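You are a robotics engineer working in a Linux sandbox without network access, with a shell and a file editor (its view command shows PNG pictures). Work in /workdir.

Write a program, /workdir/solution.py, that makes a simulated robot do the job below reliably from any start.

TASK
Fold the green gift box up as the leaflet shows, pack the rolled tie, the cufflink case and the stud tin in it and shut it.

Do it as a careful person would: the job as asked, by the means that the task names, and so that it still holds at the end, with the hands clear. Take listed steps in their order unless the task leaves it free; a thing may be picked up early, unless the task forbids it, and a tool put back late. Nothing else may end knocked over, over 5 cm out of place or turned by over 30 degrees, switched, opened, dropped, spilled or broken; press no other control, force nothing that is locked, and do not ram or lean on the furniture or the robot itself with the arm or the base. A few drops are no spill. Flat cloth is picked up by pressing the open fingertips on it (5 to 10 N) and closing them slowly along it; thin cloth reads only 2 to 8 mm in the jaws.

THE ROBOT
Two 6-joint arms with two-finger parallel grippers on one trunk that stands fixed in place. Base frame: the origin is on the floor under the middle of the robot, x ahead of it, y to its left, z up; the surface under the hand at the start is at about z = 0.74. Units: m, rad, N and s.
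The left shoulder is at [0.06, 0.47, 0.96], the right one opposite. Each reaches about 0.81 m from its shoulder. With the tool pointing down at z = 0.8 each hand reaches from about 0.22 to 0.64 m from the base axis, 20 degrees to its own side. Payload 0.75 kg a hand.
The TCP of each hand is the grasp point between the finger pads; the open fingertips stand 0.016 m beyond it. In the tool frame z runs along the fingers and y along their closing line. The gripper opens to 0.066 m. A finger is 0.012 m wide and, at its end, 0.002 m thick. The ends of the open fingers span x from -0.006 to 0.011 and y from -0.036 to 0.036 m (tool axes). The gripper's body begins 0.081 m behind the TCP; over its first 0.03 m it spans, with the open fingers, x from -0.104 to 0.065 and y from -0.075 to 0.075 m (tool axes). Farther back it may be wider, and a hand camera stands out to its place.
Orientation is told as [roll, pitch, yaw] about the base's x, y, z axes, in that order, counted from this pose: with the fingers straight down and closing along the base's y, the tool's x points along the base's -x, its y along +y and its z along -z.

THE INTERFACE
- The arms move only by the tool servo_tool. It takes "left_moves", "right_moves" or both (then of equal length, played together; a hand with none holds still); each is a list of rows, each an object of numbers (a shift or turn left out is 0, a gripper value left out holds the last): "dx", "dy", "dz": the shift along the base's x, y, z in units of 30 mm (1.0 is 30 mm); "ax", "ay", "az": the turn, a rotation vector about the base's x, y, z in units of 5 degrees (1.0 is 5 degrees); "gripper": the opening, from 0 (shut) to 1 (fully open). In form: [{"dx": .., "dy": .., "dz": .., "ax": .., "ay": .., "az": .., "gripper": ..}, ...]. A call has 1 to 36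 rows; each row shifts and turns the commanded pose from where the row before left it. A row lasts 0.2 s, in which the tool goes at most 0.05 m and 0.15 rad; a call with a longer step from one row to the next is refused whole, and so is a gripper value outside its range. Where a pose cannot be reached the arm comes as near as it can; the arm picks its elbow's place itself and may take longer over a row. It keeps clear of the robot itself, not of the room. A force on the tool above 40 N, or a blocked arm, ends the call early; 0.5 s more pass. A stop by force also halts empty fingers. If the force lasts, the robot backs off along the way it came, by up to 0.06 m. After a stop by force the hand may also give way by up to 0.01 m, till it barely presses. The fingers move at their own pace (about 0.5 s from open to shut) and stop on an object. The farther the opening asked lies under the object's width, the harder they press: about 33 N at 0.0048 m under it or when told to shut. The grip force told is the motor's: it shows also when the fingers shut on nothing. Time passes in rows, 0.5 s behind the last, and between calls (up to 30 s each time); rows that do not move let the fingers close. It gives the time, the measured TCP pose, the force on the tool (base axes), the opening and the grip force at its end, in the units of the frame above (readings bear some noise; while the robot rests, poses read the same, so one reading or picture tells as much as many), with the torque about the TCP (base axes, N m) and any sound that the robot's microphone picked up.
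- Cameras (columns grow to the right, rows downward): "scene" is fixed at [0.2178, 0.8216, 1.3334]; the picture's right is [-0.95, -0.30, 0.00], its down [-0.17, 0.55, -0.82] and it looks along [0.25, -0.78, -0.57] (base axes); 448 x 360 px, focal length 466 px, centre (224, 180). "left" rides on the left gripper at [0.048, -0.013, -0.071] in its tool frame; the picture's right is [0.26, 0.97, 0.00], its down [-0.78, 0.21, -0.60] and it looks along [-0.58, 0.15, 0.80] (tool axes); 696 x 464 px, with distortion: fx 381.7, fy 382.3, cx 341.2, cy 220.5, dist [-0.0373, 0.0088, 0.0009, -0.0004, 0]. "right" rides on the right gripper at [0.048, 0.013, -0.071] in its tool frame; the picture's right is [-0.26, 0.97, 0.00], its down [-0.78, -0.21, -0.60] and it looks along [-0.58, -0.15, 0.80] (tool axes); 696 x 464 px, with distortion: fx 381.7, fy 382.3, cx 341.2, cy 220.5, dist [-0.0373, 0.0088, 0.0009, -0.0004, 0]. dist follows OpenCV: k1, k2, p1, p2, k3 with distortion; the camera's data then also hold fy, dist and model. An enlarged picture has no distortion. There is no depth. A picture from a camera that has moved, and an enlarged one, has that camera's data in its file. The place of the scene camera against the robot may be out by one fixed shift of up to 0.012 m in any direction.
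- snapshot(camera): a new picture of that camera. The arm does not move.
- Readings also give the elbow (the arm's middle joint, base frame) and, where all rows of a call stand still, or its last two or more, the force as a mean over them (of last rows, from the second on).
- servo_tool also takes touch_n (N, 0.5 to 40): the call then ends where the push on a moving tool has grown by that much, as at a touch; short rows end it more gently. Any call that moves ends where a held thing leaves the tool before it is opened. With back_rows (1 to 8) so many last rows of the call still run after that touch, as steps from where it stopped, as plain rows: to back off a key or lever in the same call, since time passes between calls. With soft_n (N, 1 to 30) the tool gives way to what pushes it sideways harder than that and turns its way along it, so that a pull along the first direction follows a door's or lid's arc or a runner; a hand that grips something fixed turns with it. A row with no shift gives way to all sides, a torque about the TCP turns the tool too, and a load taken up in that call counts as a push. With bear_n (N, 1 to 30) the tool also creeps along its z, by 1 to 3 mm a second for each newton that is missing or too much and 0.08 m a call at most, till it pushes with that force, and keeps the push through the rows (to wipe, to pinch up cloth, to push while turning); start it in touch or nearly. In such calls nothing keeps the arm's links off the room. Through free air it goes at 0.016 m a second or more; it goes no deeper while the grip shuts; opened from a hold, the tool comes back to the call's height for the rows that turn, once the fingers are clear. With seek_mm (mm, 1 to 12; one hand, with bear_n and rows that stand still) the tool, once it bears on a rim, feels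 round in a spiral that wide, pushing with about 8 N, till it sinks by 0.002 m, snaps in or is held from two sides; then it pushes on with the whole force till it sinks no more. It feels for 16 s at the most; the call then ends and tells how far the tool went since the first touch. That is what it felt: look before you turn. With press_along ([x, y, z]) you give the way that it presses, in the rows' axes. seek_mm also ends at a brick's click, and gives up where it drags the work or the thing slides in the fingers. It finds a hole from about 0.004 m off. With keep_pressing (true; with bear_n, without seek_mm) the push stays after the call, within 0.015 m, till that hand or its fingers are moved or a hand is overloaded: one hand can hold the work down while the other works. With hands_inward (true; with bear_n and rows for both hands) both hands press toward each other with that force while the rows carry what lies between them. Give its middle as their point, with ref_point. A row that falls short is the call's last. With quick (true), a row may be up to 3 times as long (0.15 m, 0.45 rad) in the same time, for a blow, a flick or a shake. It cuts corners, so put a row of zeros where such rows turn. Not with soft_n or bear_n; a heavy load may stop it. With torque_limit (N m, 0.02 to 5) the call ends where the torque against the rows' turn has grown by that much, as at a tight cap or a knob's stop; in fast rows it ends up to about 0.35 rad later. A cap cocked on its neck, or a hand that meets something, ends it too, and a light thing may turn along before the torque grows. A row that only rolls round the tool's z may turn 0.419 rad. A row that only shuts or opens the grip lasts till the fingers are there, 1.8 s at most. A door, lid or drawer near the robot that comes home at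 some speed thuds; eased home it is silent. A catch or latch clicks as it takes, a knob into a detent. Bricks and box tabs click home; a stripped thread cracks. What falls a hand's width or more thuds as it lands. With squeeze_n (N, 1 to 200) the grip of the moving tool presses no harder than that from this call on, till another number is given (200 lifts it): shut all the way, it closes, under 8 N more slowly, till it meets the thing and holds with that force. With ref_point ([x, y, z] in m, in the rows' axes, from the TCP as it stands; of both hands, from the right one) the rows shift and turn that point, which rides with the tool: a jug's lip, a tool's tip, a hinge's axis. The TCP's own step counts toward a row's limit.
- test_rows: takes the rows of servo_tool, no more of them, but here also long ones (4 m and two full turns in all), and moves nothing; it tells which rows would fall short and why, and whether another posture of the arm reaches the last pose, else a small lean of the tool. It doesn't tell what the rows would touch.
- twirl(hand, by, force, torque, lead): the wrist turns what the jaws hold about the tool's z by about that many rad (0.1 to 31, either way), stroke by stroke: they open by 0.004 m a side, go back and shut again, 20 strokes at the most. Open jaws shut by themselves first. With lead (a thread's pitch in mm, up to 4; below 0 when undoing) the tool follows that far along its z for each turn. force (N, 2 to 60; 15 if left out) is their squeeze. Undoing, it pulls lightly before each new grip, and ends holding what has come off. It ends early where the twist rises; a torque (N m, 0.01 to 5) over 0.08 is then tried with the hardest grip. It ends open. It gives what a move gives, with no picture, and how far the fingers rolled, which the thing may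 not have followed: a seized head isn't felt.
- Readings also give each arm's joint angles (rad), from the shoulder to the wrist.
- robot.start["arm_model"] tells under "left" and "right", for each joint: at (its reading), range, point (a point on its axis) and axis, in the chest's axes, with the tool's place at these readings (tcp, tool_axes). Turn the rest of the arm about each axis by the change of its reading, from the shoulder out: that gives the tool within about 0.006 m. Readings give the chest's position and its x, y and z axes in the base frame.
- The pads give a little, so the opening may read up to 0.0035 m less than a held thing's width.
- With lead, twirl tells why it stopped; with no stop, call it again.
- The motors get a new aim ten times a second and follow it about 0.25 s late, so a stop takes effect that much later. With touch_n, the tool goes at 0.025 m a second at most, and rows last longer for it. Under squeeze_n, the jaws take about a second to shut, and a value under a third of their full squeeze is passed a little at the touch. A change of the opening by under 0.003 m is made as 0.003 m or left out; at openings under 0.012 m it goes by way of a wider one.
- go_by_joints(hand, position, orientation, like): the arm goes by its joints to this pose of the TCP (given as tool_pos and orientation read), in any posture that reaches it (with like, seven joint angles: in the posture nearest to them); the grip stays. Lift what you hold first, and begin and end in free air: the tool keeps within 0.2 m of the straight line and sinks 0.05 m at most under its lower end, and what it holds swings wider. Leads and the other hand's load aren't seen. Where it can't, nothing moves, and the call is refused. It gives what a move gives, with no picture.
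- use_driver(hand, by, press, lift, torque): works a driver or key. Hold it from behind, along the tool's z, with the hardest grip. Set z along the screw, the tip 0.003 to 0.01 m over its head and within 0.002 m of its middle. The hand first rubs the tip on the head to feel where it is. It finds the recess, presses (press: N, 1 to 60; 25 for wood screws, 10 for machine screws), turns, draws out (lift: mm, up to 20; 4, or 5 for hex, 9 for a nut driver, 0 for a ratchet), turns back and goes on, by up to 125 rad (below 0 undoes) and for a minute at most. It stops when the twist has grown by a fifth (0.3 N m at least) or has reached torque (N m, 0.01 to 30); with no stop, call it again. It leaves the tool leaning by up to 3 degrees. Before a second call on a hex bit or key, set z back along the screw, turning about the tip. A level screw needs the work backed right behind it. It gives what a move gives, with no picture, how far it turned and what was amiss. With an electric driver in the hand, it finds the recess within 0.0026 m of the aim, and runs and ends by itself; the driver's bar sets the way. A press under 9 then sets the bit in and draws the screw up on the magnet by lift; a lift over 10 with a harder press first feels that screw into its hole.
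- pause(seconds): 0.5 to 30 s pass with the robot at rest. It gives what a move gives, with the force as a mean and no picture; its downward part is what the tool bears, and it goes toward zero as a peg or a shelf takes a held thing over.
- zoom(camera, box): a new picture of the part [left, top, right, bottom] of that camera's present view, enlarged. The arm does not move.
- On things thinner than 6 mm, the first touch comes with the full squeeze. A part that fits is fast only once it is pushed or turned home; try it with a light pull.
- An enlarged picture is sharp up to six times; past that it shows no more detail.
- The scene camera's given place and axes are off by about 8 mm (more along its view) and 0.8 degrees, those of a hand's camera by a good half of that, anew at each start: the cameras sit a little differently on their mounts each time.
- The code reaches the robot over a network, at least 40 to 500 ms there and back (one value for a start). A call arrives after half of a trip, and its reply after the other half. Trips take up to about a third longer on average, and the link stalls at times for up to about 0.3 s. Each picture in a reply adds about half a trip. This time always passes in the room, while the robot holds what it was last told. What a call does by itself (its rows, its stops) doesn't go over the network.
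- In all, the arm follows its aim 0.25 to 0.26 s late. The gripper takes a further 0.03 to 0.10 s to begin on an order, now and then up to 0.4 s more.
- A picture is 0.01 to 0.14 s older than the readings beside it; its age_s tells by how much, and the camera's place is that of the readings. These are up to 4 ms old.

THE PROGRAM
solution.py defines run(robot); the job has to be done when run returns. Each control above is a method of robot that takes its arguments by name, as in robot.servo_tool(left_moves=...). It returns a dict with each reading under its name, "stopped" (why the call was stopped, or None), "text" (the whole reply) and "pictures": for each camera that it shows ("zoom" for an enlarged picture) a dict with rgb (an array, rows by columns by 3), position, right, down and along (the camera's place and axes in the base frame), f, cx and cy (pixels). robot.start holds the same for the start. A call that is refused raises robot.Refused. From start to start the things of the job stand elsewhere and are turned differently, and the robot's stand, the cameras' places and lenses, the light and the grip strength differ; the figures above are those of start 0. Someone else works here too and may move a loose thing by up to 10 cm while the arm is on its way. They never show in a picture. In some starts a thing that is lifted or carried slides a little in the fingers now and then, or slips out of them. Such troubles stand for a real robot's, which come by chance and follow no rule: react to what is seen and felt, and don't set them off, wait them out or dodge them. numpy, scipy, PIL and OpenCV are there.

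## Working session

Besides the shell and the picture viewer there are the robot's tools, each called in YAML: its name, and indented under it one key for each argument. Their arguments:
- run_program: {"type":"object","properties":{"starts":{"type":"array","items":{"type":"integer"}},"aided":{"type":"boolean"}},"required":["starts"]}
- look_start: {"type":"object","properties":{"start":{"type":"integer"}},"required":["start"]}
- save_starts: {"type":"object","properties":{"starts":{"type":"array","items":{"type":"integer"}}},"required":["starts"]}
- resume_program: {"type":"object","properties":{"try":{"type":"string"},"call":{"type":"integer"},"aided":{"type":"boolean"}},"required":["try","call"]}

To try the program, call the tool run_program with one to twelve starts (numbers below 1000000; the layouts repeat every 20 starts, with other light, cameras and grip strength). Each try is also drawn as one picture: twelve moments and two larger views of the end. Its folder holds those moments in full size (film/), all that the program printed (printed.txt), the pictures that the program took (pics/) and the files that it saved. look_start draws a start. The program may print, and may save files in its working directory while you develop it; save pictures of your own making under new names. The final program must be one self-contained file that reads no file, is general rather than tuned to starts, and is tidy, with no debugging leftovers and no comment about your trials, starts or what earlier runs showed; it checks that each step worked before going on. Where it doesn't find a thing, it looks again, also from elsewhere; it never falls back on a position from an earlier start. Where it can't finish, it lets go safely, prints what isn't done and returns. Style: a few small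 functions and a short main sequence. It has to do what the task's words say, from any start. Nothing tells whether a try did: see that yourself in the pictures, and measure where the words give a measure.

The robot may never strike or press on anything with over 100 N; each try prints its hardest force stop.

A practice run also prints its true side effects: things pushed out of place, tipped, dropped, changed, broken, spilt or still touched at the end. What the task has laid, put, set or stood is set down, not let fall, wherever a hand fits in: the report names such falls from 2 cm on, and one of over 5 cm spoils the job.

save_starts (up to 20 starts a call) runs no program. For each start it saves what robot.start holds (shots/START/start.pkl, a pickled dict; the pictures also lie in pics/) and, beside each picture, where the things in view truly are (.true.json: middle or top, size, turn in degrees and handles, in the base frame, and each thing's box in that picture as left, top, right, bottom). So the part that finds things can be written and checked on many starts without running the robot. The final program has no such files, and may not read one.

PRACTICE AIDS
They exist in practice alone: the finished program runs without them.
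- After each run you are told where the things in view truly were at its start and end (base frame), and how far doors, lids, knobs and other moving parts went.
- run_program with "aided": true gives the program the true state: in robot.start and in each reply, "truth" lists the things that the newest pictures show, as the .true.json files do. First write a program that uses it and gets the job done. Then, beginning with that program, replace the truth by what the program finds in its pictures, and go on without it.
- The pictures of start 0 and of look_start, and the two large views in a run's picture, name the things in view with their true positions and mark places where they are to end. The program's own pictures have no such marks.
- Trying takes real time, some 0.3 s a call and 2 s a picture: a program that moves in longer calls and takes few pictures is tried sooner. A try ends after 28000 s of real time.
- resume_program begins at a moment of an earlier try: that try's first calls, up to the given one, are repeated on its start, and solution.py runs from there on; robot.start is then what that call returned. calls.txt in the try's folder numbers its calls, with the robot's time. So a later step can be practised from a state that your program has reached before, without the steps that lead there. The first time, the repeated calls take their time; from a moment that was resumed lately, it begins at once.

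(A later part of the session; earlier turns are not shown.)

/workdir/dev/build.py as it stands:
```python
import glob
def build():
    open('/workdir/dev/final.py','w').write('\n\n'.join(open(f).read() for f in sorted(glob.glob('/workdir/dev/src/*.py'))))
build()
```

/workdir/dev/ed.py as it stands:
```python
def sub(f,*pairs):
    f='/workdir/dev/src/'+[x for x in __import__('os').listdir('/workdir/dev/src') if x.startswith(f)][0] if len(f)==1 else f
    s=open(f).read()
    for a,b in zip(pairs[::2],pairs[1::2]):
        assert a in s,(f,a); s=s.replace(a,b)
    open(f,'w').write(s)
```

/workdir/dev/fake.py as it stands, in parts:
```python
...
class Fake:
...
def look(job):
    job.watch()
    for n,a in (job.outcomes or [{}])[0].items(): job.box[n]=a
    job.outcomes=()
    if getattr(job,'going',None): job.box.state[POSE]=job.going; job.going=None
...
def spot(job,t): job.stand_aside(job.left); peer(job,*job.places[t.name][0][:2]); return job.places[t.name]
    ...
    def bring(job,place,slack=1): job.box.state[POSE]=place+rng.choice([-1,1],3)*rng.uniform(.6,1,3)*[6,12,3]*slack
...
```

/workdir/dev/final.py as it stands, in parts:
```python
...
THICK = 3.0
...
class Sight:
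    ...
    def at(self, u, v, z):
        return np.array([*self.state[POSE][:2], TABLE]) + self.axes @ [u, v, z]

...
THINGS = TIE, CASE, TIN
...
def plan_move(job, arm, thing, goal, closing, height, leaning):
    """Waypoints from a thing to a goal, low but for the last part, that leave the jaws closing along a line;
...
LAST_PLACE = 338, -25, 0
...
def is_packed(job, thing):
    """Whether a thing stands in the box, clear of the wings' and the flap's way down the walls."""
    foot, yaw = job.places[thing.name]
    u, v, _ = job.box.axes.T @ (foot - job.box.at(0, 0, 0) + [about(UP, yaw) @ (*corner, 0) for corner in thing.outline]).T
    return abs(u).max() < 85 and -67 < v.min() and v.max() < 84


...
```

```bash
cd /workdir; cat dev/src/h_creases.py dev/src/e_things.py; cat dev/mk.py
```

```text
# ---------------------------------------------------------------- placing the box and bending its creases

def backward(angle):
    """The direction of the back wall or of the lid when it has been turned up by an angle."""
    return UP * sin(angle) + Y * cos(angle)


def pin(job, arm, u, v, z=6, lean=25, closing=X, force=23):
    """Holds the card down with the shut fingertips, the hand leaning to its own side; a raised lid is taken down with them."""
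    R, raised = hand(closing * arm.sign, Y * arm.sign, lean), max(0, v - 81.5) * (backward(job.box['back']) - Y)
    job.approach(arm, tips(R, raised + (u, v, z + 8), 0))
    job.land(arm, tips(R, (u, v, z), 0), force, squeeze_n=10)
    job.ease(arm)


def level(job):
    """Presses the floor back on the table: with its back wall up, the box tips when its lid is held down."""
    if job.box['back'] > 15:
        job.rise(job.left)
        job.stand_aside(job.right)
        pin(job, job.left, 0, 45, z=3, lean=15, force=8)


def offset(job, place, u, v):
    """How far a point of the box has to go, in the box's frame, for the box to lie at place."""
    return job.box.axes.T @ ([*place[:2], TABLE] + about(UP, place[2]) @ (u, v, 0) - job.box.at(u, v, 0))


def drags(job, place):
    """Ways to draw the blank nearer to a place, the most useful first; drawn by an end, it swivels like a trailer."""
    box, ends, options = job.box, np.array([230, -130]), []
    across, along, _ = np.array([offset(job, place, 0, v) for v in ends]).T
    for v in [230, 20 if max(box['back ear-'], box['back ear+']) > 20 else 55] + [-130] * int(box['front'] < 5):
        swivel = 0.7 * (v - 65) / ((v - 65) ** 2 + 167 ** 2)
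        gain = 1 + swivel * (ends - v)
        shift = np.array([gain @ across / (gain @ gain), along.mean(), 0])
        options.append((np.linalg.norm(across - gain * shift[0]), v, shift, turn(-UP * swivel * shift[0])))
    for _, v, shift, trailing in sorted(options, key=lambda option: option[0]):
        spot = np.array([np.clip(290 - box.at(0, v, 0)[0], 0, 75), v, 4.5])
        for lean in 15, 28:
            for arm in sorted(job.arms, key=lambda arm: -arm.sign * box.at(*spot + shift / 2)[1]):
                R = hand(X * arm.sign, Y * arm.sign, lean)
                path = tips(R, spot, OPEN), tips(trailing @ R, spot + 1.06 * shift - 4.5 * unit(shift), OPEN)
                if all(arm.reaches(job.in_base(waypoint)) for waypoint in path):
                    yield arm, path, spot, shift, trailing


def drag(job, place):
    """Presses the open fingertips on the blank and draws it along."""
    for arm, (start, end), spot, shift, trailing in drags(job, place):
        job.approach(arm, (start[0], start[1] + UP * 8, OPEN))
        touching, push = job.land(arm, start, 18, most=24)
        job.work(arm, touching, (end[0], end[1] + touching[1] - start[1], OPEN), push=push - unit(shift) * push[2] * 2 / 3)
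        job.box.state[POSE] = *job.box.at(*spot + shift - trailing @ spot)[:2], bearing(X, job.box.axes @ trailing @ X)
        return job.look()
    raise Trouble('the box is out of reach')


def slide(job, place):
    """Takes the box by its finished front wall and slides it to place."""
    arm, B = job.right, about(UP, place[2])
    job.approach(arm, tips(hand(Y), (0, -77.5, 34), 30))
    job.clasp(arm, 0, squeeze_n=10)
    job.follow(arm, [tips(B @ hand(Y), [*place[:2], TABLE] + B @ (0, -77.5, 34), 0)], pace=10)
    job.clasp(arm, 30, squeeze_n=30)
    job.box.state[POSE] = place
    job.look()


def bring(job, place, slack=1):
    """Brings the box to the place (x, y, yaw) where the hands have room for the next step."""
    def there():
        u, v, _ = offset(job, place, 0, 0)
        return abs(u) < 6 * slack and abs(v) < 12 * slack and abs(place[2] - job.box.state[POSE][2]) < 3 * slack
    job.persist('bring the box into place', there, lambda: (slide if 'front' in job.box.fixed else drag)(job, place), tries=12)


def nick(job):
    """Starts the first side wall: one fingertip presses the floor, the other pinches the wall's edge and rolls up."""
    arm, bear = job.left, -UP * 14 - X * 15

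    def pose(roll, span, beyond, grip, lift=0):
        inner_tip = 139.5 + beyond - span, 57, max(3, -span * sin(roll)) + lift
        return *tips(hand(-X, X, -roll), inner_tip, span, 1)[:2], grip

    job.expect({'side+': 8})
    job.approach(arm, pose(-5, OPEN, 6, OPEN, lift=8))
    pin(job, job.right, -55, 36, lean=34)
    job.work(arm, pose(-5, OPEN, 6, OPEN), pace=3, push=-UP * 8, finger=-1)
    job.work(arm, pose(-5, OPEN, -1, OPEN), pace=2, push=-UP * 8 - X * 10, finger=-1)
    arm.grip = 0
    job.work(arm, pose(0, 64, -2, 0), pace=1.2, push=bear, finger=1, squeeze_n=6)
    span = arm.width
    job.work(arm, pose(0, span, -2, 0), pace=30, push=bear, finger=1, squeeze_n=17)
    job.work(arm, pose(24, span, -3, 0), pace=3, push=bear, finger=1)
    job.work(arm, pose(6, span, 0, 0), pace=6, push=-UP * 8, finger=1, squeeze_n=5)
    job.work(arm, pose(6, span, 0, OPEN), pace=40)
    job.work(arm, pose(6, span, 2, OPEN, lift=30), pace=10)
    job.look()
    if job.box['side+'] > 3.5:
        job.loose.add('side+')


Lever = namedtuple('Lever', 'holder pin_at pin_lean grip_at grip_lean most')
LEVERS = {'side-': Lever('right', (-101, -35), 25, (91.5, 48), 5, 33),
          'front': Lever('right', (-8, -90), 32, (91.5, 20), 33, 33),
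          'back': Lever('left', (6, 91), 35, (-91.5, -40), 30, 42),
          'wing+': Lever('left', (96, 195), 25, (-91.5, 48), 10, 33),
          'wing-': Lever('left', (-96, 195), 25, (91.5, 48), 15, 33),
          'flap': Lever('left', (-20, 292), 25, (-91.5, 48), 32, 35)}


def crease_line(name):
    """A point of a panel's crease, and the way out from it along the flat panel."""
    return [np.array([*each, 0]) for each in PANELS[name][1:3]]


def lever(job, name):
    """Starts a flat panel: one hand holds it down beside its crease, the other tilts the box up by a side wall."""
    (hinge, out), (side, pin_at, pin_lean, grip_at, grip_lean, most) = crease_line(name), LEVERS[name]
    holder, axis = getattr(job, side), np.cross(UP, out)
    arm = job.other(holder)

    def tilted(angle, opening=0):
        wall = about(axis, 0.6 * angle if name == 'side-' else angle)
        point = hinge + about(axis, angle) @ ([*grip_at, 0] - hinge) + wall @ UP * 28
        return tips(wall @ hand(X * arm.sign, Y * arm.sign, grip_lean), point, opening)

    while most > 26 and not arm.reaches(job.in_base(tilted(most))):
        most -= 1
    job.expect({name: most * 0.6 - 9})
    job.approach(arm, tilted(0, 40))
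    job.clasp(arm, 0, squeeze_n=20)
    pin(job, holder, *pin_at, lean=pin_lean)
    job.work(arm, *[tilted(angle) for angle in np.linspace(0, most, 5)[1:]], pace=7, push=UP * 3)
    job.work(arm, tilted(most - 11), tilted(most - 22), pace=10)
    if arm.width > 1:
        job.loose.add(name)
    job.rise(holder)
    job.work(arm, tilted(0), tilted(0, 30))
    job.look()


def loosen(job, name, place):
    """Breaks a crease in, so that its panel's edge stands off the table and a finger can take it."""
    def attempt():
        bring(job, place, slack=1.25)
        if name in LEVERS:
            lever(job, name)
        else:
            nick(job)
    job.persist(f'loosen the {name} crease', lambda: name in job.loose or job.box[name] > 8, attempt, tries=8)


Crease = namedtuple('Crease', 'name worker place width along pin_at pin_lean swept_to rests_at least')
SIDES = [Crease('side+', 'left', (330, 55, 0), 48, 57, (-10, -60), 32, 165, 82, 74),
         Crease('side-', 'right', (389, 50, 6), 48, -57, (20, 58), 32, 158, 82, 74)]
LID_PARTS = [Crease('wing+', 'left', (364, -80, 4), 39.9, 245, (-10, 150), 36, 172, 95, 89),
             Crease('wing-', 'left', (378, -80, -3), 39.9, 247, (12, 146), 36, 172, 95, 89),
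             Crease('flap', 'left', (378, -80, -3), 39.4, 0, (0, 142), 38, 105, 56, 48)]


def sweep(job, crease):
    """While the other hand holds the box, one finger's pad takes the panel's edge up and over, past its spring-back."""
    arm, (hinge, out), width = getattr(job, crease.worker), crease_line(crease.name), crease.width
    hinge, closing = hinge + np.abs(np.cross(UP, out)) * crease.along, -X * arm.sign if out[0] else Y
    rest, force, outer = job.box[crease.name] if job.box[crease.name] >= 30 else 8, 9 if width > 45 else 11, out @ closing
    pad = lambda beyond, z: tips(hand(closing, out, 3), hinge + out * beyond + UP * z, OPEN, outer)
    edge, low = width * cos(rest), max(0, width * sin(rest) - 12)
    others = {'back': job.box['back']} if crease in LID_PARTS else {ear: -30 for ear in offspring(crease.name)[1:]}
    job.expect({crease.name: crease.rests_at, **others})
    pin(job, job.other(arm), *crease.pin_at, lean=crease.pin_lean)
    job.approach(arm, pad(edge + 10, low + 8))
    job.work(arm, pad(edge + 8, low), pace=3)
    job.work(arm, pad(edge, low), pace=3, push=-out * force, finger=outer)
    for a in [a for a in (20, 30, 40, 50, 60, 75, 90, 105, 120, 135, 150) if rest + 5 < a < crease.swept_to - 5] + [crease.swept_to]:
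        if a <= 90:
            spot = width * cos(a) + 1.5 * sin(a), width * sin(a) - np.interp(a, [45, 90], [width * sin(rest) - low, 9])
            push = UP * np.interp(a, [30, 60], [3, 0]) - out * force * np.interp(a, [45, 75], [1, 0.6])
        else:
            spot = (width - 9) * cos(a) + 1.5 * sin(a), (width - 9) * sin(a) + 1.5 - 1.5 * cos(a)
            push = (UP * cos(a) - out * sin(a)) * force * np.interp(a, [130, 150], [0.6, 1.4])
        job.work(arm, pad(*spot), pace=4, push=push, finger=outer)
    job.work(arm, pad(width * cos(min(a, 135)) + 3, width * 0.8), pad(-0.3 * width, width + 8), pad(10, width + 15), pace=7)
    job.loose.discard(crease.name)
    level(job)
    job.look()


def bend(job, crease):
    def attempt():
        loosen(job, crease.name, crease.place)
        bring(job, crease.place, slack=1.25)
        sweep(job, crease)
    job.persist(f'bend the {crease.name} panel', lambda: job.box[crease.name] > crease.least, attempt)
# ---------------------------------------------------------------- seeing the things

def ring(radius):
    return [(radius * cos(a), radius * sin(a)) for a in range(0, 360, 20)]


Thing = namedtuple('Thing', 'name outline width height colour berth closing')
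TIE = Thing('rolled tie', ring(25), 50, 34, lambda r, g, b, k: (r > 1.12 * k * g + 0.04) & (b > 0.85 * g), (-42, 15), Y)
CASE = Thing('cufflink case', mirrored([(29, -22), (31, -20), (31, 20), (29, 22)]), 44, 26,
             lambda r, g, b, k: (b > 1.08 * k * np.maximum(r, g) + 0.005) & (r < 0.5), (42, 18), Y)
TIN = Thing('stud tin', ring(23), 46, 22, lambda r, g, b, k: (b * k < 0.78 * g) & (r > g) & (r > 0.3), (-2, -34), X)
THINGS = TIE, CASE, TIN


def overlap(a, b):
    common = cv2.intersectConvexConvex(a, b)[0]
    return common / (cv2.contourArea(a) + cv2.contourArea(b) - common)


def patches(thing, photo):
    """The outlines of what has a thing's colour, judged both leniently and strictly."""
    for strictness in 1, 1.28:
        mask = thing.colour(*np.moveaxis(photo.rgb, 2, 0), strictness).astype(np.uint8)
        mask = cv2.morphologyEx(cv2.morphologyEx(mask, cv2.MORPH_OPEN, np.ones((3, 3))), cv2.MORPH_CLOSE, np.ones((9, 9)))
        yield from cv2.findContours(mask, cv2.RETR_EXTERNAL, cv2.CHAIN_APPROX_SIMPLE)[0]


def find_thing(thing, photo, camera):
    """The patch of the thing's colour that has its shape best: (how well, the middle of its foot, its yaw)."""
    body = np.array([(x, y, z) for x, y in thing.outline for z in (0, thing.height)])
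    best = 0, None, None
    for patch in patches(thing, photo):
        seen = cv2.convexHull(patch).astype(np.float32)
        if cv2.contourArea(seen) < 300:
            continue
        for yaw in range(0, 180 if thing is CASE else 1, 3):
            foot = ground_under(photo, camera, seen, thing.height / 2)
            if not (150 < foot[0] < 760 and abs(foot[1]) < 560):
                break
            silhouette = lambda: cv2.convexHull(photo.pixels(camera, foot + body @ about(UP, yaw).T).astype(np.float32))
            foot = 2 * foot - ground_under(photo, camera, silhouette(), thing.height / 2)
            best = max(best, (overlap(seen, silhouette()), foot, yaw), key=lambda found: found[0])
    return best


def ground_under(photo, camera, polygon, height):
    """The spot of the table under the point, at that height, which shows in the middle of a polygon."""
    m = cv2.moments(polygon)
    ray = photo.rays(camera, [[m['m10'] / m['m00'], m['m01'] / m['m00']]])[0]
    return camera[1] + ray * (TABLE + height - camera[1][2]) / min(ray[2], -1e-3) - UP * height
"""mk.py [--upto STEP] [--resume RUN CALL] [--body CODE]: solution.py = final.py + harness"""
import argparse,sys; sys.path.insert(0,'/workdir/dev'); import build
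a=argparse.ArgumentParser(); a.add_argument('--upto',default=''); a.add_argument('--resume',nargs=2); a.add_argument('--body',default=''); a.add_argument('--cheat',action='store_true'); a=a.parse_args()
steps='park drag slide nick lever sweep turn_ear lift_front break_top lock_front press_ear stand_back_wall put_in close_lid fold_ears fold_front fold_back pack shut'.split()
open('/workdir/solution.py','w').write(open('/workdir/dev/final.py').read()+f"\nUPTO={a.upto!r}; RESUME={a.resume and (a.resume[0],int(a.resume[1]))!r}; BODY={a.body!r}; CHEAT={a.cheat}; STEPS={steps!r}\n"+open('/workdir/dev/harness.py').read())
```

```bash
cd /workdir; python3 - <<'E'
import sys; sys.path.insert(0,'dev')
from ed import sub
sub('j', '''    foot, _ = spot(job, thing)
    path = plan_move(job, job.right, thing, job.box.at(*thing.berth, THICK), job.box.axes @ thing.closing, 66, leaning=False)
''', '''    bring(job, LAST_PLACE, slack=1.5)
    foot, _ = spot(job, thing)
    if is_packed(job, thing):
        return
    path = plan_move(job, job.right, thing, job.box.at(*thing.berth, THICK), job.box.axes @ thing.closing, 78, leaning=False)
''', '''    job.look()
    spot(job, thing)


def pack(job):
    bring(job, LAST_PLACE, slack=1.5)
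    for thing in THINGS * 2:
''', '''    job.look()
    for each in THINGS[:THINGS.index(thing) + 1]:
        spot(job, each)


def pack(job):
    """Goes through the things twice, since packing one may shift another."""
    for thing in THINGS * 2:
''')
E
cat dev/fake.py | head -80; python3 dev/build.py; time python3 dev/fake.py 0 3 7 11 2>&1 | tail -30
```

```text
"""dry run of solution.py's motions without physics: ideal arms, the estimator is told that all went as expected"""
import sys,os,pickle,json; sys.path.insert(0,'/workdir/dev'); import build, final, clear
from final import *
np.set_printoptions(precision=1,suppress=True,linewidth=190)
from lay import things
os.chdir('/workdir')
class Fake:
    class Refused(Exception): pass
    def __init__(s,n): s.start=pickle.load(open(f'shots/{n}/start.pkl','rb'))
NEAR={}; COUNT=[0,0]
def play(job,arm,joints,grips,loads=None,**k):
    other=job.other(arm); COUNT[0]+=(len(joints)-1)//36+1; COUNT[1]+=len(joints)
    if np.abs(np.diff(np.vstack([arm.goal,joints]),axis=0)).max()>0.3: print('   JUMP',arm.side,[f.name for f in __import__('traceback').extract_stack()[-5:-1]],np.degrees(np.vstack([arm.goal,joints])).round()[max(0,np.abs(np.diff(np.vstack([arm.goal,joints]),axis=0)).max(1).argmax()-2):][:6])
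    Q=np.degrees(joints); lo,hi=np.degrees(arm.range.T); m=np.minimum(Q-lo,hi-Q)[:,[0,1,3,4,5]].min()
    for key,val,lim in (('lim%d'%[0,1,3,4,5][np.minimum(Q-lo,hi-Q)[:,[0,1,3,4,5]].min(0).argmin()],m,14),('pitch',np.abs(Q[:,4]).min(),14),('elbow',Q[:,2].min(),33)):
        if val<NEAR.get(arm.side[0]+key,lim): NEAR[arm.side[0]+key]=round(val)
    for q,g in list(zip(joints,grips))[::-2]:
        A={n.replace('front ear','fear').replace('back ear','bear'):job.box[n] for n in NAMES}
        for key,(d,what) in clear.report({arm.side:(*arm.pose(q),g),other.side:(*other.pose(),other.width)},job.box.at(0,0,0),job.box.axes,A).items():
            if 'card' not in key and d<NEAR.get(key,(25,))[0]: NEAR[key]=(round(d),str(what))
    arm.q=arm.goal=arm.aim=np.array(joints[-1]); arm.grip=grips[-1]; arm.load=np.zeros(6) if loads is None else loads[-1]; arm.width=max(arm.grip,getattr(job,'holding',0) if arm.grip==0 else 0)
    job.clicks+=1
Job.play=play
def look(job):
    job.watch()
    for n,a in (job.outcomes or [{}])[0].items(): job.box[n]=a
    job.outcomes=()
    if getattr(job,'going',None): job.box.state[POSE]=job.going; job.going=None
Job.look=look; Job.photo=lambda job,arm:None
def wrap(name):
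    f=getattr(final,name)
    def g(job,*a):
        if name=='slide': job.going=a[0]
        if name=='drag':
            arm,(p0,p1),*_=next(drags(job,a[0])); sp=p0[1]+p0[0][:,2]*TIP; sh=(p1[1]+p1[0][:,2]*TIP-sp)*.93; v=sp[1]
            yaw=job.box.state[POSE][2]+np.degrees(-0.7*sh[0]*(v-65)/((v-65)**2+167**2)); job.going=(*(job.box.at(*sp+sh)-about(UP,yaw)@sp)[:2],yaw); job.nd=getattr(job,'nd','')+f' {arm.side[0]}{v:.0f}'; job.nd+='(%d)'%min((np.array([*job.going[:2],0])+about(UP,yaw)@[0,v,0])[0] for v in (-130,230))
        job.holding=a[0].width if name in('park','put_in') else 56 if name=='nick' else 0
        f(job,*a)
        if NEAR or V: print(' ',name,*[getattr(x,'name',x) for x in a],dict(NEAR))
        NEAR.clear()
    setattr(final,name,g)
for n in 'park drag slide nick lever sweep turn_ear lift_front break_top lock_front press_ear stand_back_wall put_in close_lid'.split(): wrap(n)
def spot(job,t): job.stand_aside(job.left); peer(job,*job.places[t.name][0][:2]); return job.places[t.name]
final.spot=spot
if '-r' in sys.argv:
    import collections; WORST=collections.defaultdict(dict); rng=np.random.default_rng(0); _p=print
    def bring(job,place,slack=1): job.box.state[POSE]=place+rng.choice([-1,1],3)*rng.uniform(.6,1,3)*[6,12,3]*slack
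    final.bring=bring
    def print(*a):
        if isinstance(a[-1],dict):
            for k,v in a[-1].items():
                key=' '.join(map(str,a[1:-1])); v=v[0] if isinstance(v,tuple) else v; WORST[key][k]=min(v,WORST[key].get(k,99))
        elif 'JUMP' in str(a[0]) or 'TROUBLE' in str(a[0]): _p(*a)
    __import__('atexit').register(lambda:[_p(k,v) for k,v in WORST.items()])
V='-v' in sys.argv; P=np.load('dev/true_poses.npy')
for n in map(int,[a for a in sys.argv[1:] if a[0]!='-']):
    job=Job(Fake(n)); T={**things(n+20),**things(n)}; job.box.state[POSE]=P[n]*[1000,1000,180/np.pi]; print('start',n)
    for t in THINGS: job.places[t.name]=np.r_[1000*np.array(T.get(t.name,{'centre':[.55,-.2]})['centre'][:2]),TABLE],T.get(t.name,{'yaw':0})['yaw']
    job.box.locate=lambda *a:0; job.box.fit=lambda *a,**k:[1]; final.Photo=lambda *a:None
    if '-r' in sys.argv:
        for a in job.arms: a.errors=rng.normal(size=11)*ARM_DOUBT[:11]*.7
    here=job.box.state[POSE].copy(); job.box.locate=lambda *a:job.box.state.__setitem__(POSE,here)
    try:
        job.calibrate(); print('  cal',dict(NEAR)); NEAR.clear(); clear_the_table(job); print('  parked',[p[0][:2] for p in job.places.values()])
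        if '-p' in sys.argv: bring(job,SIDES[0].place); bring(job,SIDES[1].place); print('  drags',job.nd); continue
        for c in SIDES: bend(job,c)
        fold_ears(job); fold_front(job)
        fold_back(job); pack(job); shut(job)
    except Trouble as e: print('TROUBLE',e)
    print(COUNT)
raise the front wall: could not loosen the front crease
  lever front {'llim1': 10}
  lever front {'llim1': 10}
  lever front {'llim1': 10}
  lever front {'llim1': 10}
  lever front {'llim1': 10}
  lever front {'llim1': 10}
  lever front {'llim1': 10}
  lever front {'llim1': 10}
raise the front wall: could not loosen the front crease
  lever front {'llim1': 10}
  lever front {'llim1': 10}
  lever front {'llim1': 10}
  lever front {'llim1': 10}
  lever front {'llim1': 10}
  lever front {'llim1': 10}
  lever front {'llim1': 10}
  lever front {'llim1': 10}
raise the front wall: could not loosen the front crease
  lever front {'llim1': 10}
  lever front {'llim1': 10}
  lever front {'llim1': 10}
  lever front {'llim1': 10}
  lever front {'llim1': 10}
  lever front {'llim1': 10}
  lever front {'llim1': 10}
  lever front {'llim1': 10}
raise the front wall: could not loosen the front crease
TROUBLE could not raise the front wall
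[3331, 29368]
real	3m0.571s
user	2m54.648s
sys	0m0.208s
```

```bash
cd /workdir; cat dev/src/i_walls.py; cat dev/harness.py
```

```text
# ---------------------------------------------------------------- the ears and the front wall

MIDWAY = 345, 5, 0


def turn_ear(job, name):
    """Straddles an ear loosely and turns the wrist round its crease, while the other hand holds the box."""
    side, end = 1 if '+' in name else -1, 1 if 'back' in name else -1
    bring(job, MIDWAY if side > 0 else (384, 35, 3), slack=2)
    arm, start = job.left if end > 0 else job.right, max(job.box[name], 0)

    def astride(angle, opening=5, outward=0, z=31):
        along = np.array([-side * sin(angle), end * cos(angle), 0])
        return tips(hand(np.cross(along, UP) * side), along * 36 + (side * (91.5 + outward), end * 78.3, z), opening)

    job.expect({PANELS[name][0]: job.box[PANELS[name][0]], name: 78})
    job.approach(arm, astride(start, 62, 14) if start < 20 else astride(start, 44, 7))
    pin(job, job.other(arm), 0, -160 if end > 0 else 180)
    job.work(arm, astride(start), pace=6)
    job.work(arm, *[astride(angle) for angle in np.linspace(start, 158, 12)[1:]], pace=12)
    job.work(arm, astride(140, 10), astride(110, 14), astride(80, 24), astride(80, 24, z=65), pace=12)
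    job.look()


def fold_ears(job):
    for name in 'back ear-', 'front ear-', 'back ear+', 'front ear+':
        job.persist(f'turn the {name} in', lambda: job.box[name] > 62, lambda: turn_ear(job, name))


def frontward(angle):
    """The direction of a panel of the front that has been turned up by an angle."""
    return UP * sin(angle) - Y * cos(angle)


FRONT_CREASE = np.array([0, -81.5, 1.5])


def lift_front(job):
    """Sweeps the whole front strip up by its edge."""
    loosen(job, 'front', MIDWAY)
    bring(job, MIDWAY, slack=2)
    arm, rest = job.right, job.box['front'] + job.box['top'] / 2

    def pad(angle, lean=3, beyond=0):
        return tips(hand(Y, -Y, lean), (0, -82.5 - beyond - 101.7 * cos(angle), max(0, 101.7 * sin(angle) - 10)), OPEN, -1)

    job.expect({'front': 41, 'top': 5})
    job.approach(arm, pad(rest, beyond=8))
    pin(job, job.left, 0, 60, lean=35)
    job.work(arm, pad(rest), pace=2, push=Y * 10, finger=-1)
    job.work(arm, *[pad(angle) for angle in np.linspace(rest, 45, 4)[1:]], pace=4, push=Y * 10 + UP * 2, finger=-1)
    job.work(arm, pad(60, 7), pad(75, 11), pad(95, 15), pace=5, push=Y * 3, finger=-1)
    job.work(arm, pad(60, 25), pad(57, 32, 37), pace=9)
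    job.loose.discard('front')
    job.look()


def break_top(job):
    """Straddles the inner wall and turns it against the front wall, which breaks in the wall top's crease."""
    arm, front, slope = job.right, job.box['front'] + 5, job.box['front'] + job.box['top'] + 8

    def astride(front, slope, opening=5, back=0):
        return tips(hand(Y, -Y, 90 - slope), FRONT_CREASE + 48.2 * frontward(front) + (4 + back) * frontward(slope), opening)

    job.expect({'front': 22, 'top': 40, 'inner': 1})
    job.approach(arm, astride(front, slope, 60, 60))
    pin(job, job.left, 0, 60, lean=35)
    job.work(arm, astride(front, slope, 50), astride(front, slope), pace=7)
    for angles in (22, 88), (12, 110):
        job.work(arm, astride(*angles), pace=6, push=-UP * 6)
    job.work(arm, astride(22, 74), astride(24, 69, 30), astride(24, 69, 40, 60))
    job.look()


def on_inner_wall(front, top, inner, front_torque=0, top_torque=0):
    """The waypoint at which the leading finger bears on the inner wall, and its push for these torques (N m)."""
    first = FRONT_CREASE + 48.2 * frontward(front)
    second = first + 6.8 * frontward(front + top)
    point = second + 33 * frontward(front + top + inner) + 1.5 * frontward(front + top + inner - 90)
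    levers = [np.cross(point - hinge, X)[1:] / 1000 for hinge in (FRONT_CREASE, first if top < 95 else second)]
    opening = np.clip(point[1] + 90, 12, 60) if top + inner > 100 else 56
    return tips(hand(Y), point, opening, 1), np.r_[0, np.linalg.solve(levers, [front_torque, top_torque])]


LOCKED = {'front': 89.5, 'top': 80, 'inner': 99, 'front ear-': 90, 'front ear+': 90}
RAISING = [(50, 45, 2, 0.1, 0.05), (68, 49, 3, 0.17, 0.08), (82, 53, 4, 0.2, 0.1)]
CATCHING = [(83, 66, 6, 0.2, 0.18), (85, 81, 8, 0.2, 0.27)]
TUCKING = [(87, 92, 12, 0.2, 0.3), (90, 97, 22, 0.2, 0.42), (90, 97, 35, 0.2, 0.38), (90, 95, 50, 0.2, 0.33), (90, 95, 68, 0.2, 0.28)]


def squeeze_home(job):
    """Pinches the inner wall against the front wall. The pads' friction holds its tabs down on the floor, so the hand rocks."""
    def shift(*poses, **options):
        with suppress(Trouble):  # the card slides between the pads
            job.work(job.right, *[tips(hand(Y, -Y, lean), (0, -78, z), 0) for lean, z in poses], **options)

    for force in 14, 20, 26, 32, 32, 32, 32, 32:
        shift((-7, 12), squeeze_n=force)
        shift((4, 12), (0, 12), pace=3)
        if job.right.width < 11.5:
            break
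    else:
        raise Trouble('the inner wall does not go home')
    for force in 12, 6, 3:
        job.clasp(job.right, 0, squeeze_n=force)
    shift((0, 8), pace=2, push=-UP * 15)
    shift((0, 11))
    job.clasp(job.right, 30, squeeze_n=10)


def lock_front(job):
    """Rolls the wall top and the inner wall over the ears, squeezes them home and presses the tabs into their slots."""
    arm, box, clicks = job.right, job.box, job.clicks
    job.expect({**LOCKED, 'side-': 88, 'side+': 88}, {'front': 45, 'top': 55, 'inner': 20})
    if box['front'] < 80:
        (R, p, opening), _ = on_inner_wall(box['front'], box['top'], box['inner'])
        job.approach(arm, (R, p - Y * 16, opening))
        pin(job, job.left, 0, 60, lean=35)
        for station in RAISING + CATCHING + RAISING[-1:] + CATCHING + TUCKING:
            waypoint, push = on_inner_wall(*station)
            job.work(arm, waypoint, pace=4, push=push)
        job.clasp(arm, 0, squeeze_n=8)
        job.work(arm, tips(hand(Y), (0, -77, 13), 0), pace=4)
    else:
        job.approach(arm, tips(hand(Y), (0, -77, 13), 40))
    squeeze_home(job)
    for u in 0, -48, 48:
        if u == 0 or job.clicks < clicks + 2:
            pin(job, arm, u, -70.5, z=51, lean=40, closing=-Y)
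    job.look()
    if box['front'] > 80 and job.clicks > clicks:
        for name, angle in LOCKED.items():
            box[name] = angle
        box.fixed |= set(LOCKED)


def fold_front(job):
    box = job.box
    job.persist('raise the front wall', lambda: box['front'] + box['top'] > 30, lambda: lift_front(job))
    job.persist('bend the wall top', lambda: box['top'] > 34, lambda: break_top(job))
    job.persist('lock the inner wall', lambda: 'front' in box.fixed, lambda: lock_front(job), tries=3)


# ================================================================ dev harness
import pickle as _pk, builtins as _b, time as _t, traceback as _tb
np.set_printoptions(precision=1, suppress=True, linewidth=200)
_OUT = open('out.txt', 'w'); _FINE = open('fine.txt', 'w')
def print(*a): _b.print(*a, file=_OUT, flush=True); _b.print(*a, file=_FINE, flush=True)
_TRUE = {'side-':'left side','side+':'right side','front ear-':'left front ear','front ear+':'right front ear','back ear-':'left back ear','back ear+':'right back ear','front':'front wall','top':'wall top','inner':'inner wall','back':'back wall','lid':'lid','wing-':'left lid wing','wing+':'right lid wing','flap':'lid flap'}
_SH = {n: n.replace('front ear', 'fe').replace('back ear', 'be').replace('side', 's').replace('wing', 'w').replace('front', 'F').replace('top', 'T').replace('inner', 'I').replace('back', 'B').replace('lid', 'L').replace('flap', 'fl') for n in _TRUE}
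class _Done(Exception): pass
class _H:
    calls = 0; time = 0; T = {}; job = None; looks = []; states = {}; reply = None; photos = []
def _true_pose():
    b = _H.T.get('box'); return None if not b else np.array([b['centre'][0] * 1000, b['centre'][1] * 1000, b['yaw']])
def _true_angles(): return {n: _H.T[t]['now'] for n, t in _TRUE.items() if t in _H.T}
def _tr(): return f"{_true_pose()} " + ' '.join(f'{_SH[n]}={a:.0f}' for n, a in _true_angles().items() if abs(a) > 0.7) + (f" tilt {_H.T['box']['tilt']}" if _H.T.get('box', {}).get('tilt') else '')
class _Proxy:
    def __init__(s, robot): s._r = robot; s.start = robot.start; s.Refused = robot.Refused; s._note(robot.start)
    def _note(s, r):
        _H.time = r.get('time', _H.time); _H.reply = r = {**(_H.reply or {}), **r}
        for t in r.get('truth') or []:
            n = t['name'].replace('green gift box', '').strip() or 'box'; old = _H.T.get(n); _H.T[n] = t
            if old and n in ('box', 'rolled tie', 'cufflink case', 'stud tin', 'box leaflet'):
                d = 1000 * np.linalg.norm(np.subtract(t['centre'], old['centre']))
                if d > (15 if n == 'box' else 4):
                    far = min(np.linalg.norm(np.subtract(t['centre'], r[a + '_tool_pos'])) for a in ('left', 'right'))
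                    if far > (0.27 if n == 'box' else 0.05) or n == 'box leaflet': print(f'  !! {n} moved {d:.0f} to {t["centre"]} call {_H.calls} hand {far:.2f} away')
    def __getattr__(s, name):
        def call(**k):
            _H.calls += 1; r = getattr(s._r, name)(**k); s._note(r)
            if name == 'servo_tool':
                a = 'left' if 'left_moves' in k else 'right'; heard = [l[:170] for l in r['text'].split('\n') if 'heard' in l or 'out of reach' in l]
                arm = getattr(_H.job, a); box = _H.job.box; tp = _true_pose(); arm.read(r); R, p = arm.pose()
                B, o = (box.axes, box.at(0, 0, 0)) if tp is None else (about(UP, tp[2]), np.r_[tp[:2], TABLE])
                _b.print(f'   {_H.calls} {a[0]}', *[B.T @ (p + R @ [0, f * arm.width / 2, TIP] - o) for f in (-1, 1)], f'w {arm.width:.1f} F', B.T @ r[a + '_wrist_force'], '|', _tr(), *heard, file=_FINE, flush=True)
                if heard or r['stopped']: print(f'  .. call {_H.calls}', a, (r['stopped'] or '')[:90], *heard)
            return r
        return call
def _dump():
    _pk.dump(dict(looks=_H.looks, states=_H.states, photos=_H.photos, model={k: v for k, v in _H.start.items() if k != 'pictures'}), open('log.pkl', 'wb'))
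def _state(job):
    return _pk.dumps(dict(box={k: v for k, v in job.box.__dict__.items() if k != 'arms'}, arms=[a.__dict__ for a in job.arms], job={k: v for k, v in job.__dict__.items() if k not in ('robot', 'left', 'right', 'arms', 'box')}, T=_H.T))
def _wrap(owner, name, before=None, after=None):
    f = owner[name] if isinstance(owner, dict) else getattr(owner, name)
    def g(*a, **k):
        before and before(*a, **k); r = f(*a, **k); after and after(r, *a, **k); return r
    owner.__setitem__(name, g) if isinstance(owner, dict) else setattr(owner, name, g)
def _report(tag, job):
    tp, ta, box = _true_pose(), _true_angles(), job.box
    if tp is None: return print(f'    {tag} [{_H.calls}]', box.state[POSE], ' '.join(f'{_SH[n]}={box[n]:.0f}' for n in _TRUE if abs(box[n]) > 1.5))
    print(f'    {tag} [{_H.calls}] err', box.state[POSE] - tp, '|', _tr(), '|', ' '.join(f'{_SH[n]}~{box[n]:.0f}' for n, a in ta.items() if abs(box[n] - a) > 2.5))
def _cheat(job):
    tp, ta, box = _true_pose(), _true_angles(), job.box
    if not CHEAT or tp is None or not hasattr(job, 'bias'): return
    if np.abs(box.state[POSE] - tp - job.bias).max() > 5: print('    CHEAT pose'); box.state[POSE] = tp + job.bias
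    for n, a in ta.items():
        if abs(box[n] - a) > 7 and n not in box.fixed: print('    CHEAT', n); box[n] = a
def _photo(r, job, arm):
    r.call = _H.calls; _H.photos.append(dict(call=_H.calls, side=arm.side, q=arm.q, T=dict(_H.T), state=job.box.state.copy()))
def _pre_look(job, *a, **k): _H.before = _state(job)
def _post_look(r, job, *a, **k):
    _H.looks.append(dict(call=_H.calls, before=_H.before, args=(a, k), after=job.box.state.copy(), T=dict(_H.T), share=r)); _report('look %.2f' % r, job); _cheat(job); _H.states[_H.calls] = _state(job); _dump()
def _post_cal(r, job):
    _report('calibrated', job); print('    offsets', *[np.r_[np.degrees(a.errors[:8]), a.errors[8:]] for a in job.arms], 'eye', job.box.state[14:17], job.box.state[31:34])
    if _true_pose() is not None: job.bias = job.box.state[POSE] - _true_pose()
def _post_spot(r, job, thing):
    t = _H.T.get(thing.name); _H.states[_H.calls] = _state(job)
    print(f'    spot {thing.name} [{_H.calls}]', r[0][:2], r[1], *(('err', r[0][:2] - 1000 * np.array(t['centre'][:2]), round((r[1] - t['yaw'] + 90) % 180 - 90) if thing is CASE else '', 'z', t['centre'][2], 'tilt', t.get('tilt')) if t else ()))
def _step(name):
    def before(job, *a, **k):
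        tag = name + ' ' + ' '.join(str(getattr(x, 'name', x)) for x in a[:1])
        if UPTO and tag.startswith(UPTO): raise _Done()
        print(f'{tag} t={_H.time:.0f}')
    return before
_wrap(Job, 'photo', after=_photo); _wrap(Job, 'look', _pre_look, _post_look); _wrap(Job, 'calibrate', after=_post_cal); _wrap(globals(), 'spot', after=_post_spot)
for _n in STEPS: _n in globals() and _wrap(globals(), _n, _step(_n))
_init, _run = Job.__init__, run
def _job_init(job, robot):
    _init(job, robot); _H.job = job
    if RESUME:
        S = _pk.loads(_H.old['states'][RESUME[1]]); job.box.__dict__.update(S['box']); job.__dict__.update(S['job']); _H.T = {**S['T'], **_H.T}
        for a, d in zip(job.arms, S['arms']): a.__dict__.update(d)
Job.__init__ = _job_init
def run(robot):
    if RESUME:
        _H.old = _pk.load(open(f'/workdir/runs/{RESUME[0]}/log.pkl', 'rb')); _H.calls = RESUME[1]
        for k in ('arm_model', 'chest position'): robot.start.setdefault(k, _H.old['model'][k])
    _H.start = robot.start; t0 = _t.time()
    try:
        if BODY: exec(BODY, {**globals(), 'job': Job(_Proxy(robot))})
        else: _run(_Proxy(robot))
    except _Done: pass
    except Exception: print(_tb.format_exc()[-900:])
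    print(f'END t={_H.time:.0f} calls {_H.calls} wall {_t.time() - t0:.0f} from {_t.strftime("%H:%M:%S", _t.gmtime(t0))} cpu {_t.process_time():.0f}', _tr(), [(n, _H.T[n]['centre']) for n in ('rolled tie', 'cufflink case', 'stud tin') if n in _H.T]); _dump()
```

```bash
cd /workdir; sed -i "s/else 56 if name=='nick' else 0/else 56 if name=='nick' else 3 if name=='lever' else 0/" dev/fake.py; for s in 0 3 7 11; do (python3 dev/fake.py $s > /tmp/fake_$s.txt 2>&1 &) ; done; sleep 75; for s in 0 3; do grep -E "put_in|TROUBLE|^\[|close|start|park" /tmp/fake_$s.txt | cut -c1-220; done; grep -cE "TROUBLE" /tmp/fake_*.txt; tail -qn1 /tmp/fake_*.txt
```

```text
/tmp/fake_0.txt:0
/tmp/fake_11.txt:0
/tmp/fake_3.txt:0
/tmp/fake_7.txt:0
```

```bash
cd /workdir; sleep 45; nproc; ps aux | grep fake.py | head -5; for s in 0 3; do grep -E "put_in|TROUBLE|^\[|close|start|park" /tmp/fake_$s.txt | cut -c1-220; done; grep -cE "TROUBLE" /tmp/fake_*.txt; tail -qn1 /tmp/fake_*.txt
```

```text
2
agent    16825  0.0  0.0   4320  2668 ?        S    13:43   0:00 grep fake.py
start 0
   JUMP right ['g', 'park', 'move_thing', 'follow'] [[ 22.  38.  92.  40.  22. -58.]
  park cufflink case {'rlim1': 2, 'rpitch': 12}
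  parked [array([ 450., -290.]), array([ 550., -290.]), array([ 360., -290.])]
  put_in cufflink case {'rlim1': 13}
[776, 6920]
start 3
  park rolled tie {'r-leaf': (-87, 'finger'), 'rlim1': 10}
  parked [array([ 550., -290.]), array([ 370., -290.]), array([ 460., -290.])]
  put_in cufflink case {'rlim1': 13}
[746, 6699]
/tmp/fake_0.txt:0
/tmp/fake_11.txt:0
/tmp/fake_3.txt:0
/tmp/fake_7.txt:0
[776, 6920]
[744, 6624]
[746, 6699]
[776, 6907]
```

```bash
cd /workdir; python3 dev/build.py; cp dev/final.py solution.py; cp -r dev/src dev/src_085; python3 -m pyflakes solution.py 2>/dev/null | head; wc -l solution.py
```

```text
1366 solution.py
```

run_program:
  starts: [100,101,102,103,104,105,106,107,108,109,110,111]

```text
start 100: the program ran to its end; ended at 2087 s after 1008 calls; force stops 0; side effects: none; picture: runs/085_start100/film.png
truly, at the start (base frame, m): green gift box middle [0.409, 0.108, 0.741], turned 32.0 degrees; rolled tie middle [0.506, -0.207, 0.757], turned 26.0 degrees; green gift box inside top [0.408, 0.109, 0.743], turned 32.0 degrees; cufflink case middle [0.592, -0.12, 0.753], turned 106.0 degrees; stud tin middle [0.28, -0.07, 0.751], turned -163.0 degrees; green gift box back wall middle [0.352, 0.197, 0.741], turned to -0.0 degrees (shut 90.0, open 0.0); green gift box right side middle [0.506, 0.169, 0.741], turned to 0.0 degrees (shut 90.0, open 0.0); green gift box left side middle [0.311, 0.046, 0.741], turned to 0.0 degrees (shut 90.0, open 0.0); green gift box right back ear middle [0.45, 0.258, 0.741], turned to 0.0 degrees (shut 90.0, open 0.0); green gift box front wall middle [0.465, 0.018, 0.741], turned to -0.0 degrees (shut 90.0, open 0.0); green gift box left back ear middle [0.255, 0.135,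 0.741], turned to 0.0 degrees (shut 90.0, open 0.0); green gift box wall top middle [0.48, -0.005, 0.741], turned to -0.0 degrees (shut 90.0, open 0.0); green gift box lid middle [0.298, 0.282, 0.741], turned to -0.0 degrees (shut 90.0, open 0.0); green gift box right front ear middle [0.564, 0.078, 0.741], turned to -0.0 degrees (shut 90.0, open 0.0); green gift box left front ear middle [0.368, -0.045, 0.741], turned to -0.0 degrees (shut 90.0, open 0.0); green gift box inner wall middle [0.494, -0.028, 0.741], turned to -0.0 degrees (shut 90.0, open 0.0)
truly, at the end (base frame, m): green gift box middle [0.342, -0.027, 0.741], turned 0.0 degrees; green gift box inside top [0.342, -0.026, 0.743], turned 0.0 degrees; green gift box wall top middle [0.343, -0.106, 0.79], turned to 85.2 degrees (shut 90.0, open 0.0); green gift box lid flap middle [0.343, -0.098, 0.767], turned to 86.1 degrees (shut 90.0, open 0.0); green gift box front wall middle [0.343, -0.109, 0.766], turned to 89.4 degrees (shut 90.0, open 0.0); green gift box inner wall middle [0.343, -0.102, 0.766], turned to 93.9 degrees (shut 90.0, open 0.0); green gift box lid middle [0.342, -0.02, 0.788], turned to 93.5 degrees (shut 90.0, open 0.0); green gift box left lid wing middle [0.255, -0.024, 0.77], turned to 90.5 degrees (shut 90.0, open 0.0); green gift box left side middle [0.251, -0.028, 0.766], turned to 91.2 degrees (shut 90.0, open 0.0); green gift box right lid wing middle [0.428, -0.022, 0.77], turned to 94.1 degrees (shut 90.0, open 0.0); green gift box right side middle [0.434, -0.027, 0.766], turned to 89.6 degrees (shut 90.0, open 0.0); green gift box back wall middle [0.341, 0.055, 0.766], turned to 87.4 degrees (shut 90.0, open 0.0)
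truly, parts that move: green gift box back wall turns from 90 (shut) to 0 (open) degrees: -0 at the start, -2.7 to 90.6 on the way, 87.4 at the end; green gift box right side turns from 90 (shut) to 0 (open) degrees: 0 at the start, 0 to 148.9 on the way, 89.6 at the end; green gift box left side turns from 90 (shut) to 0 (open) degrees: 0 at the start, 0 to 150.5 on the way, 91.2 at the end; green gift box right back ear turns from 90 (shut) to 0 (open) degrees: 0 at the start, -33.3 to 172 on the way, 89.4 at the end; green gift box front wall turns from 90 (shut) to 0 (open) degrees: -0 at the start, -0.4 to 90.5 on the way, 89.4 at the end; green gift box left back ear turns from 90 (shut) to 0 (open) degrees: 0 at the start, -39.5 to 172 on the way, 89.7 at the end; green gift box wall top turns from 90 (shut) to 0 (open) degrees: -0 at the start, -0.3 to 97.2 on the way, 85.2 at the end; green gift box lid turns from 90 (shut) to 0 (open) degrees: -0 at the start, -1.6 to 93.5 on the way, 93.5 at the end

start 101: the program ran to its end; ended at 2064 s after 916 calls; force stops 0; side effects: none; picture: runs/085_start101/film.png
truly, at the start (base frame, m): green gift box middle [0.323, 0.145, 0.741], turned -2.0 degrees; rolled tie middle [0.449, -0.098, 0.757], turned 111.0 degrees; green gift box inside top [0.323, 0.147, 0.743], turned -2.0 degrees; cufflink case middle [0.366, -0.155, 0.753], turned -95.0 degrees; stud tin middle [0.349, -0.07, 0.751], turned 45.0 degrees; green gift box inner wall middle [0.318, -0.015, 0.741], turned to 0.0 degrees (shut 90.0, open 0.0); green gift box wall top middle [0.319, 0.012, 0.741], turned to -0.0 degrees (shut 90.0, open 0.0); green gift box right front ear middle [0.435, 0.034, 0.741], turned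 to -0.0 degrees (shut 90.0, open 0.0); green gift box front wall middle [0.32, 0.039, 0.741], turned to -0.0 degrees (shut 90.0, open 0.0); green gift box back wall middle [0.326, 0.251, 0.741], turned to -0.0 degrees (shut 90.0, open 0.0); green gift box left side middle [0.207, 0.148, 0.741], turned to -0.0 degrees (shut 90.0, open 0.0); green gift box right side middle [0.439, 0.141, 0.741], turned to 0.0 degrees (shut 90.0, open 0.0); green gift box left back ear middle [0.211, 0.254, 0.741], turned to 0.0 degrees (shut 90.0, open 0.0); green gift box right back ear middle [0.442, 0.247, 0.741], turned to 0.0 degrees (shut 90.0, open 0.0); green gift box left front ear middle [0.204, 0.041, 0.741], turned to -0.0 degrees (shut 90.0, open 0.0); green gift box lid middle [0.329, 0.351, 0.741], turned to 0.0 degrees (shut 90.0, open 0.0)
truly, at the end (base frame, m): green gift box middle [0.352, -0.025, 0.741], turned 0.0 degrees; green gift box inside top [0.352, -0.023, 0.743], turned 0.0 degrees; green gift box wall top middle [0.352, -0.104, 0.79], turned to 86.3 degrees (shut 90.0, open 0.0); green gift box front wall middle [0.352, -0.107, 0.766], turned to 89.4 degrees (shut 90.0, open 0.0); green gift box inner wall middle [0.352, -0.1, 0.766], turned to 92.9 degrees (shut 90.0, open 0.0); green gift box lid flap middle [0.352, -0.095, 0.765], turned to 85.3 degrees (shut 90.0, open 0.0); green gift box lid middle [0.352, -0.018, 0.787], turned to 94.4 degrees (shut 90.0, open 0.0); green gift box left lid wing middle [0.266, -0.02, 0.768], turned to 90.9 degrees (shut 90.0, open 0.0); green gift box left side middle [0.261, -0.025, 0.766], turned to 91.4 degrees (shut 90.0, open 0.0); green gift box right lid wing middle [0.438, -0.021, 0.768], turned to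 94.8 degrees (shut 90.0, open 0.0); green gift box right side middle [0.444, -0.025, 0.766], turned to 90.2 degrees (shut 90.0, open 0.0); green gift box back wall middle [0.352, 0.058, 0.766], turned to 87.5 degrees (shut 90.0, open 0.0); box leaflet middle [0.705, 0.281, 0.873], turned -83.0 degrees
truly, parts that move: green gift box inner wall turns from 90 (shut) to 0 (open) degrees: 0 at the start, 0 to 109.8 on the way, 92.9 at the end; green gift box wall top turns from 90 (shut) to 0 (open) degrees: -0 at the start, -0.2 to 97.4 on the way, 86.3 at the end; green gift box right front ear turns from 90 (shut) to 0 (open) degrees: -0 at the start, -27.2 to 150.6 on the way, 89.6 at the end; green gift box front wall turns from 90 (shut) to 0 (open) degrees: -0 at the start, -1.1 to 90.5 on the way, 89.4 at the end; green gift box back wall turns from 90 (shut) to 0 (open) degrees: -0 at the start, -2.7 to 90.7 on the way, 87.5 at the end; green gift box left side turns from 90 (shut) to 0 (open) degrees: -0 at the start, -0 to 153.1 on the way, 91.4 at the end; green gift box right side turns from 90 (shut) to 0 (open) degrees: 0 at the start, 0 to 146.7 on the way, 90.2 at the end; green gift box left back ear turns from 90 (shut) to 0 (open) degrees: 0 at the start, -48.8 to 172 on the way, 90 at the end

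start 102: the program ran to its end; ended at 2091 s after 986 calls; force stops 0; side effects: none; picture: runs/085_start102/film.png
truly, at the start (base frame, m): green gift box middle [0.441, 0.256, 0.741], turned -19.0 degrees; rolled tie middle [0.414, -0.131, 0.757], turned 100.0 degrees; green gift box inside top [0.442, 0.258, 0.743], turned -19.0 degrees; cufflink case middle [0.419, -0.04, 0.753], turned 25.0 degrees; stud tin middle [0.318, 0.026, 0.751], turned 120.0 degrees; green gift box left side middle [0.332, 0.294, 0.741], turned to 0.0 degrees (shut 90.0, open 0.0); green gift box left front ear middle [0.297, 0.193, 0.741], turned to -0.0 degrees (shut 90.0, open 0.0); green gift box left back ear middle [0.367, 0.394, 0.741], turned to 0.0 degrees (shut 90.0, open 0.0); green gift box front wall middle [0.406, 0.156, 0.741], turned to -0.0 degrees (shut 90.0, open 0.0); green gift box back wall middle [0.476, 0.356, 0.741], turned to -0.0 degrees (shut 90.0, open 0.0); green gift box wall top middle [0.397, 0.13, 0.741], turned to -0.0 degrees (shut 90.0, open 0.0); green gift box inner wall middle [0.388, 0.105, 0.741], turned to 0.0 degrees (shut 90.0, open 0.0); green gift box right side middle [0.55, 0.218, 0.741], turned to 0.0 degrees (shut 90.0, open 0.0); green gift box left lid wing middle [0.411, 0.489, 0.741], turned to 0.0 degrees (shut 90.0, open 0.0); green gift box right front ear middle [0.515, 0.116, 0.741], turned to -0.0 degrees (shut 90.0, open 0.0); green gift box right back ear middle [0.585, 0.317, 0.741], turned to 0.0 degrees (shut 90.0, open 0.0)
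truly, at the end (base frame, m): green gift box middle [0.342, -0.032, 0.741], turned 0.0 degrees; green gift box inside top [0.342, -0.031, 0.743], turned 0.0 degrees; green gift box wall top middle [0.341, -0.111, 0.79], turned to 86.2 degrees (shut 90.0, open 0.0); green gift box front wall middle [0.341, -0.114, 0.766], turned to 89.4 degrees (shut 90.0, open 0.0); green gift box inner wall middle [0.341, -0.107, 0.766], turned to 93.0 degrees (shut 90.0, open 0.0); green gift box lid middle [0.342, -0.025, 0.786], turned to 94.9 degrees (shut 90.0, open 0.0); green gift box lid flap middle [0.341, -0.102, 0.763], turned to 84.8 degrees (shut 90.0, open 0.0); green gift box left lid wing middle [0.255, -0.027, 0.768], turned to 90.8 degrees (shut 90.0, open 0.0); green gift box left side middle [0.25, -0.032, 0.766], turned to 90.6 degrees (shut 90.0, open 0.0); green gift box left back ear middle [0.278, 0.046, 0.765], turned to 89.5 degrees (shut 90.0, open 0.0); green gift box right lid wing middle [0.427, -0.028, 0.768], turned to 94.1 degrees (shut 90.0, open 0.0); green gift box right side middle [0.433, -0.033, 0.766], turned to 90.1 degrees (shut 90.0, open 0.0); green gift box back wall middle [0.342, 0.05, 0.766], turned to 87.5 degrees (shut 90.0, open 0.0)
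truly, parts that move: green gift box left side turns from 90 (shut) to 0 (open) degrees: 0 at the start, 0 to 152.5 on the way, 90.6 at the end; green gift box left front ear turns from 90 (shut) to 0 (open) degrees: -0 at the start, -46.3 to 155.5 on the way, 89.6 at the end; green gift box left back ear turns from 90 (shut) to 0 (open) degrees: 0 at the start, -46.2 to 172 on the way, 89.5 at the end; green gift box front wall turns from 90 (shut) to 0 (open) degrees: -0 at the start, -0.8 to 90.5 on the way, 89.4 at the end; green gift box back wall turns from 90 (shut) to 0 (open) degrees: -0 at the start, -1.7 to 90.7 on the way, 87.5 at the end; green gift box wall top turns from 90 (shut) to 0 (open) degrees: -0 at the start, -0.2 to 97.3 on the way, 86.2 at the end; green gift box inner wall turns from 90 (shut) to 0 (open) degrees: 0 at the start, -0.1 to 103.9 on the way, 93 at the end; green gift box right side turns from 90 (shut) to 0 (open) degrees: 0 at the start, 0 to 149.4 on the way, 90.1 at the end

start 103: the program ran to its end; ended at 2011 s after 967 calls; force stops 0; side effects: none; picture: runs/085_start103/film.png
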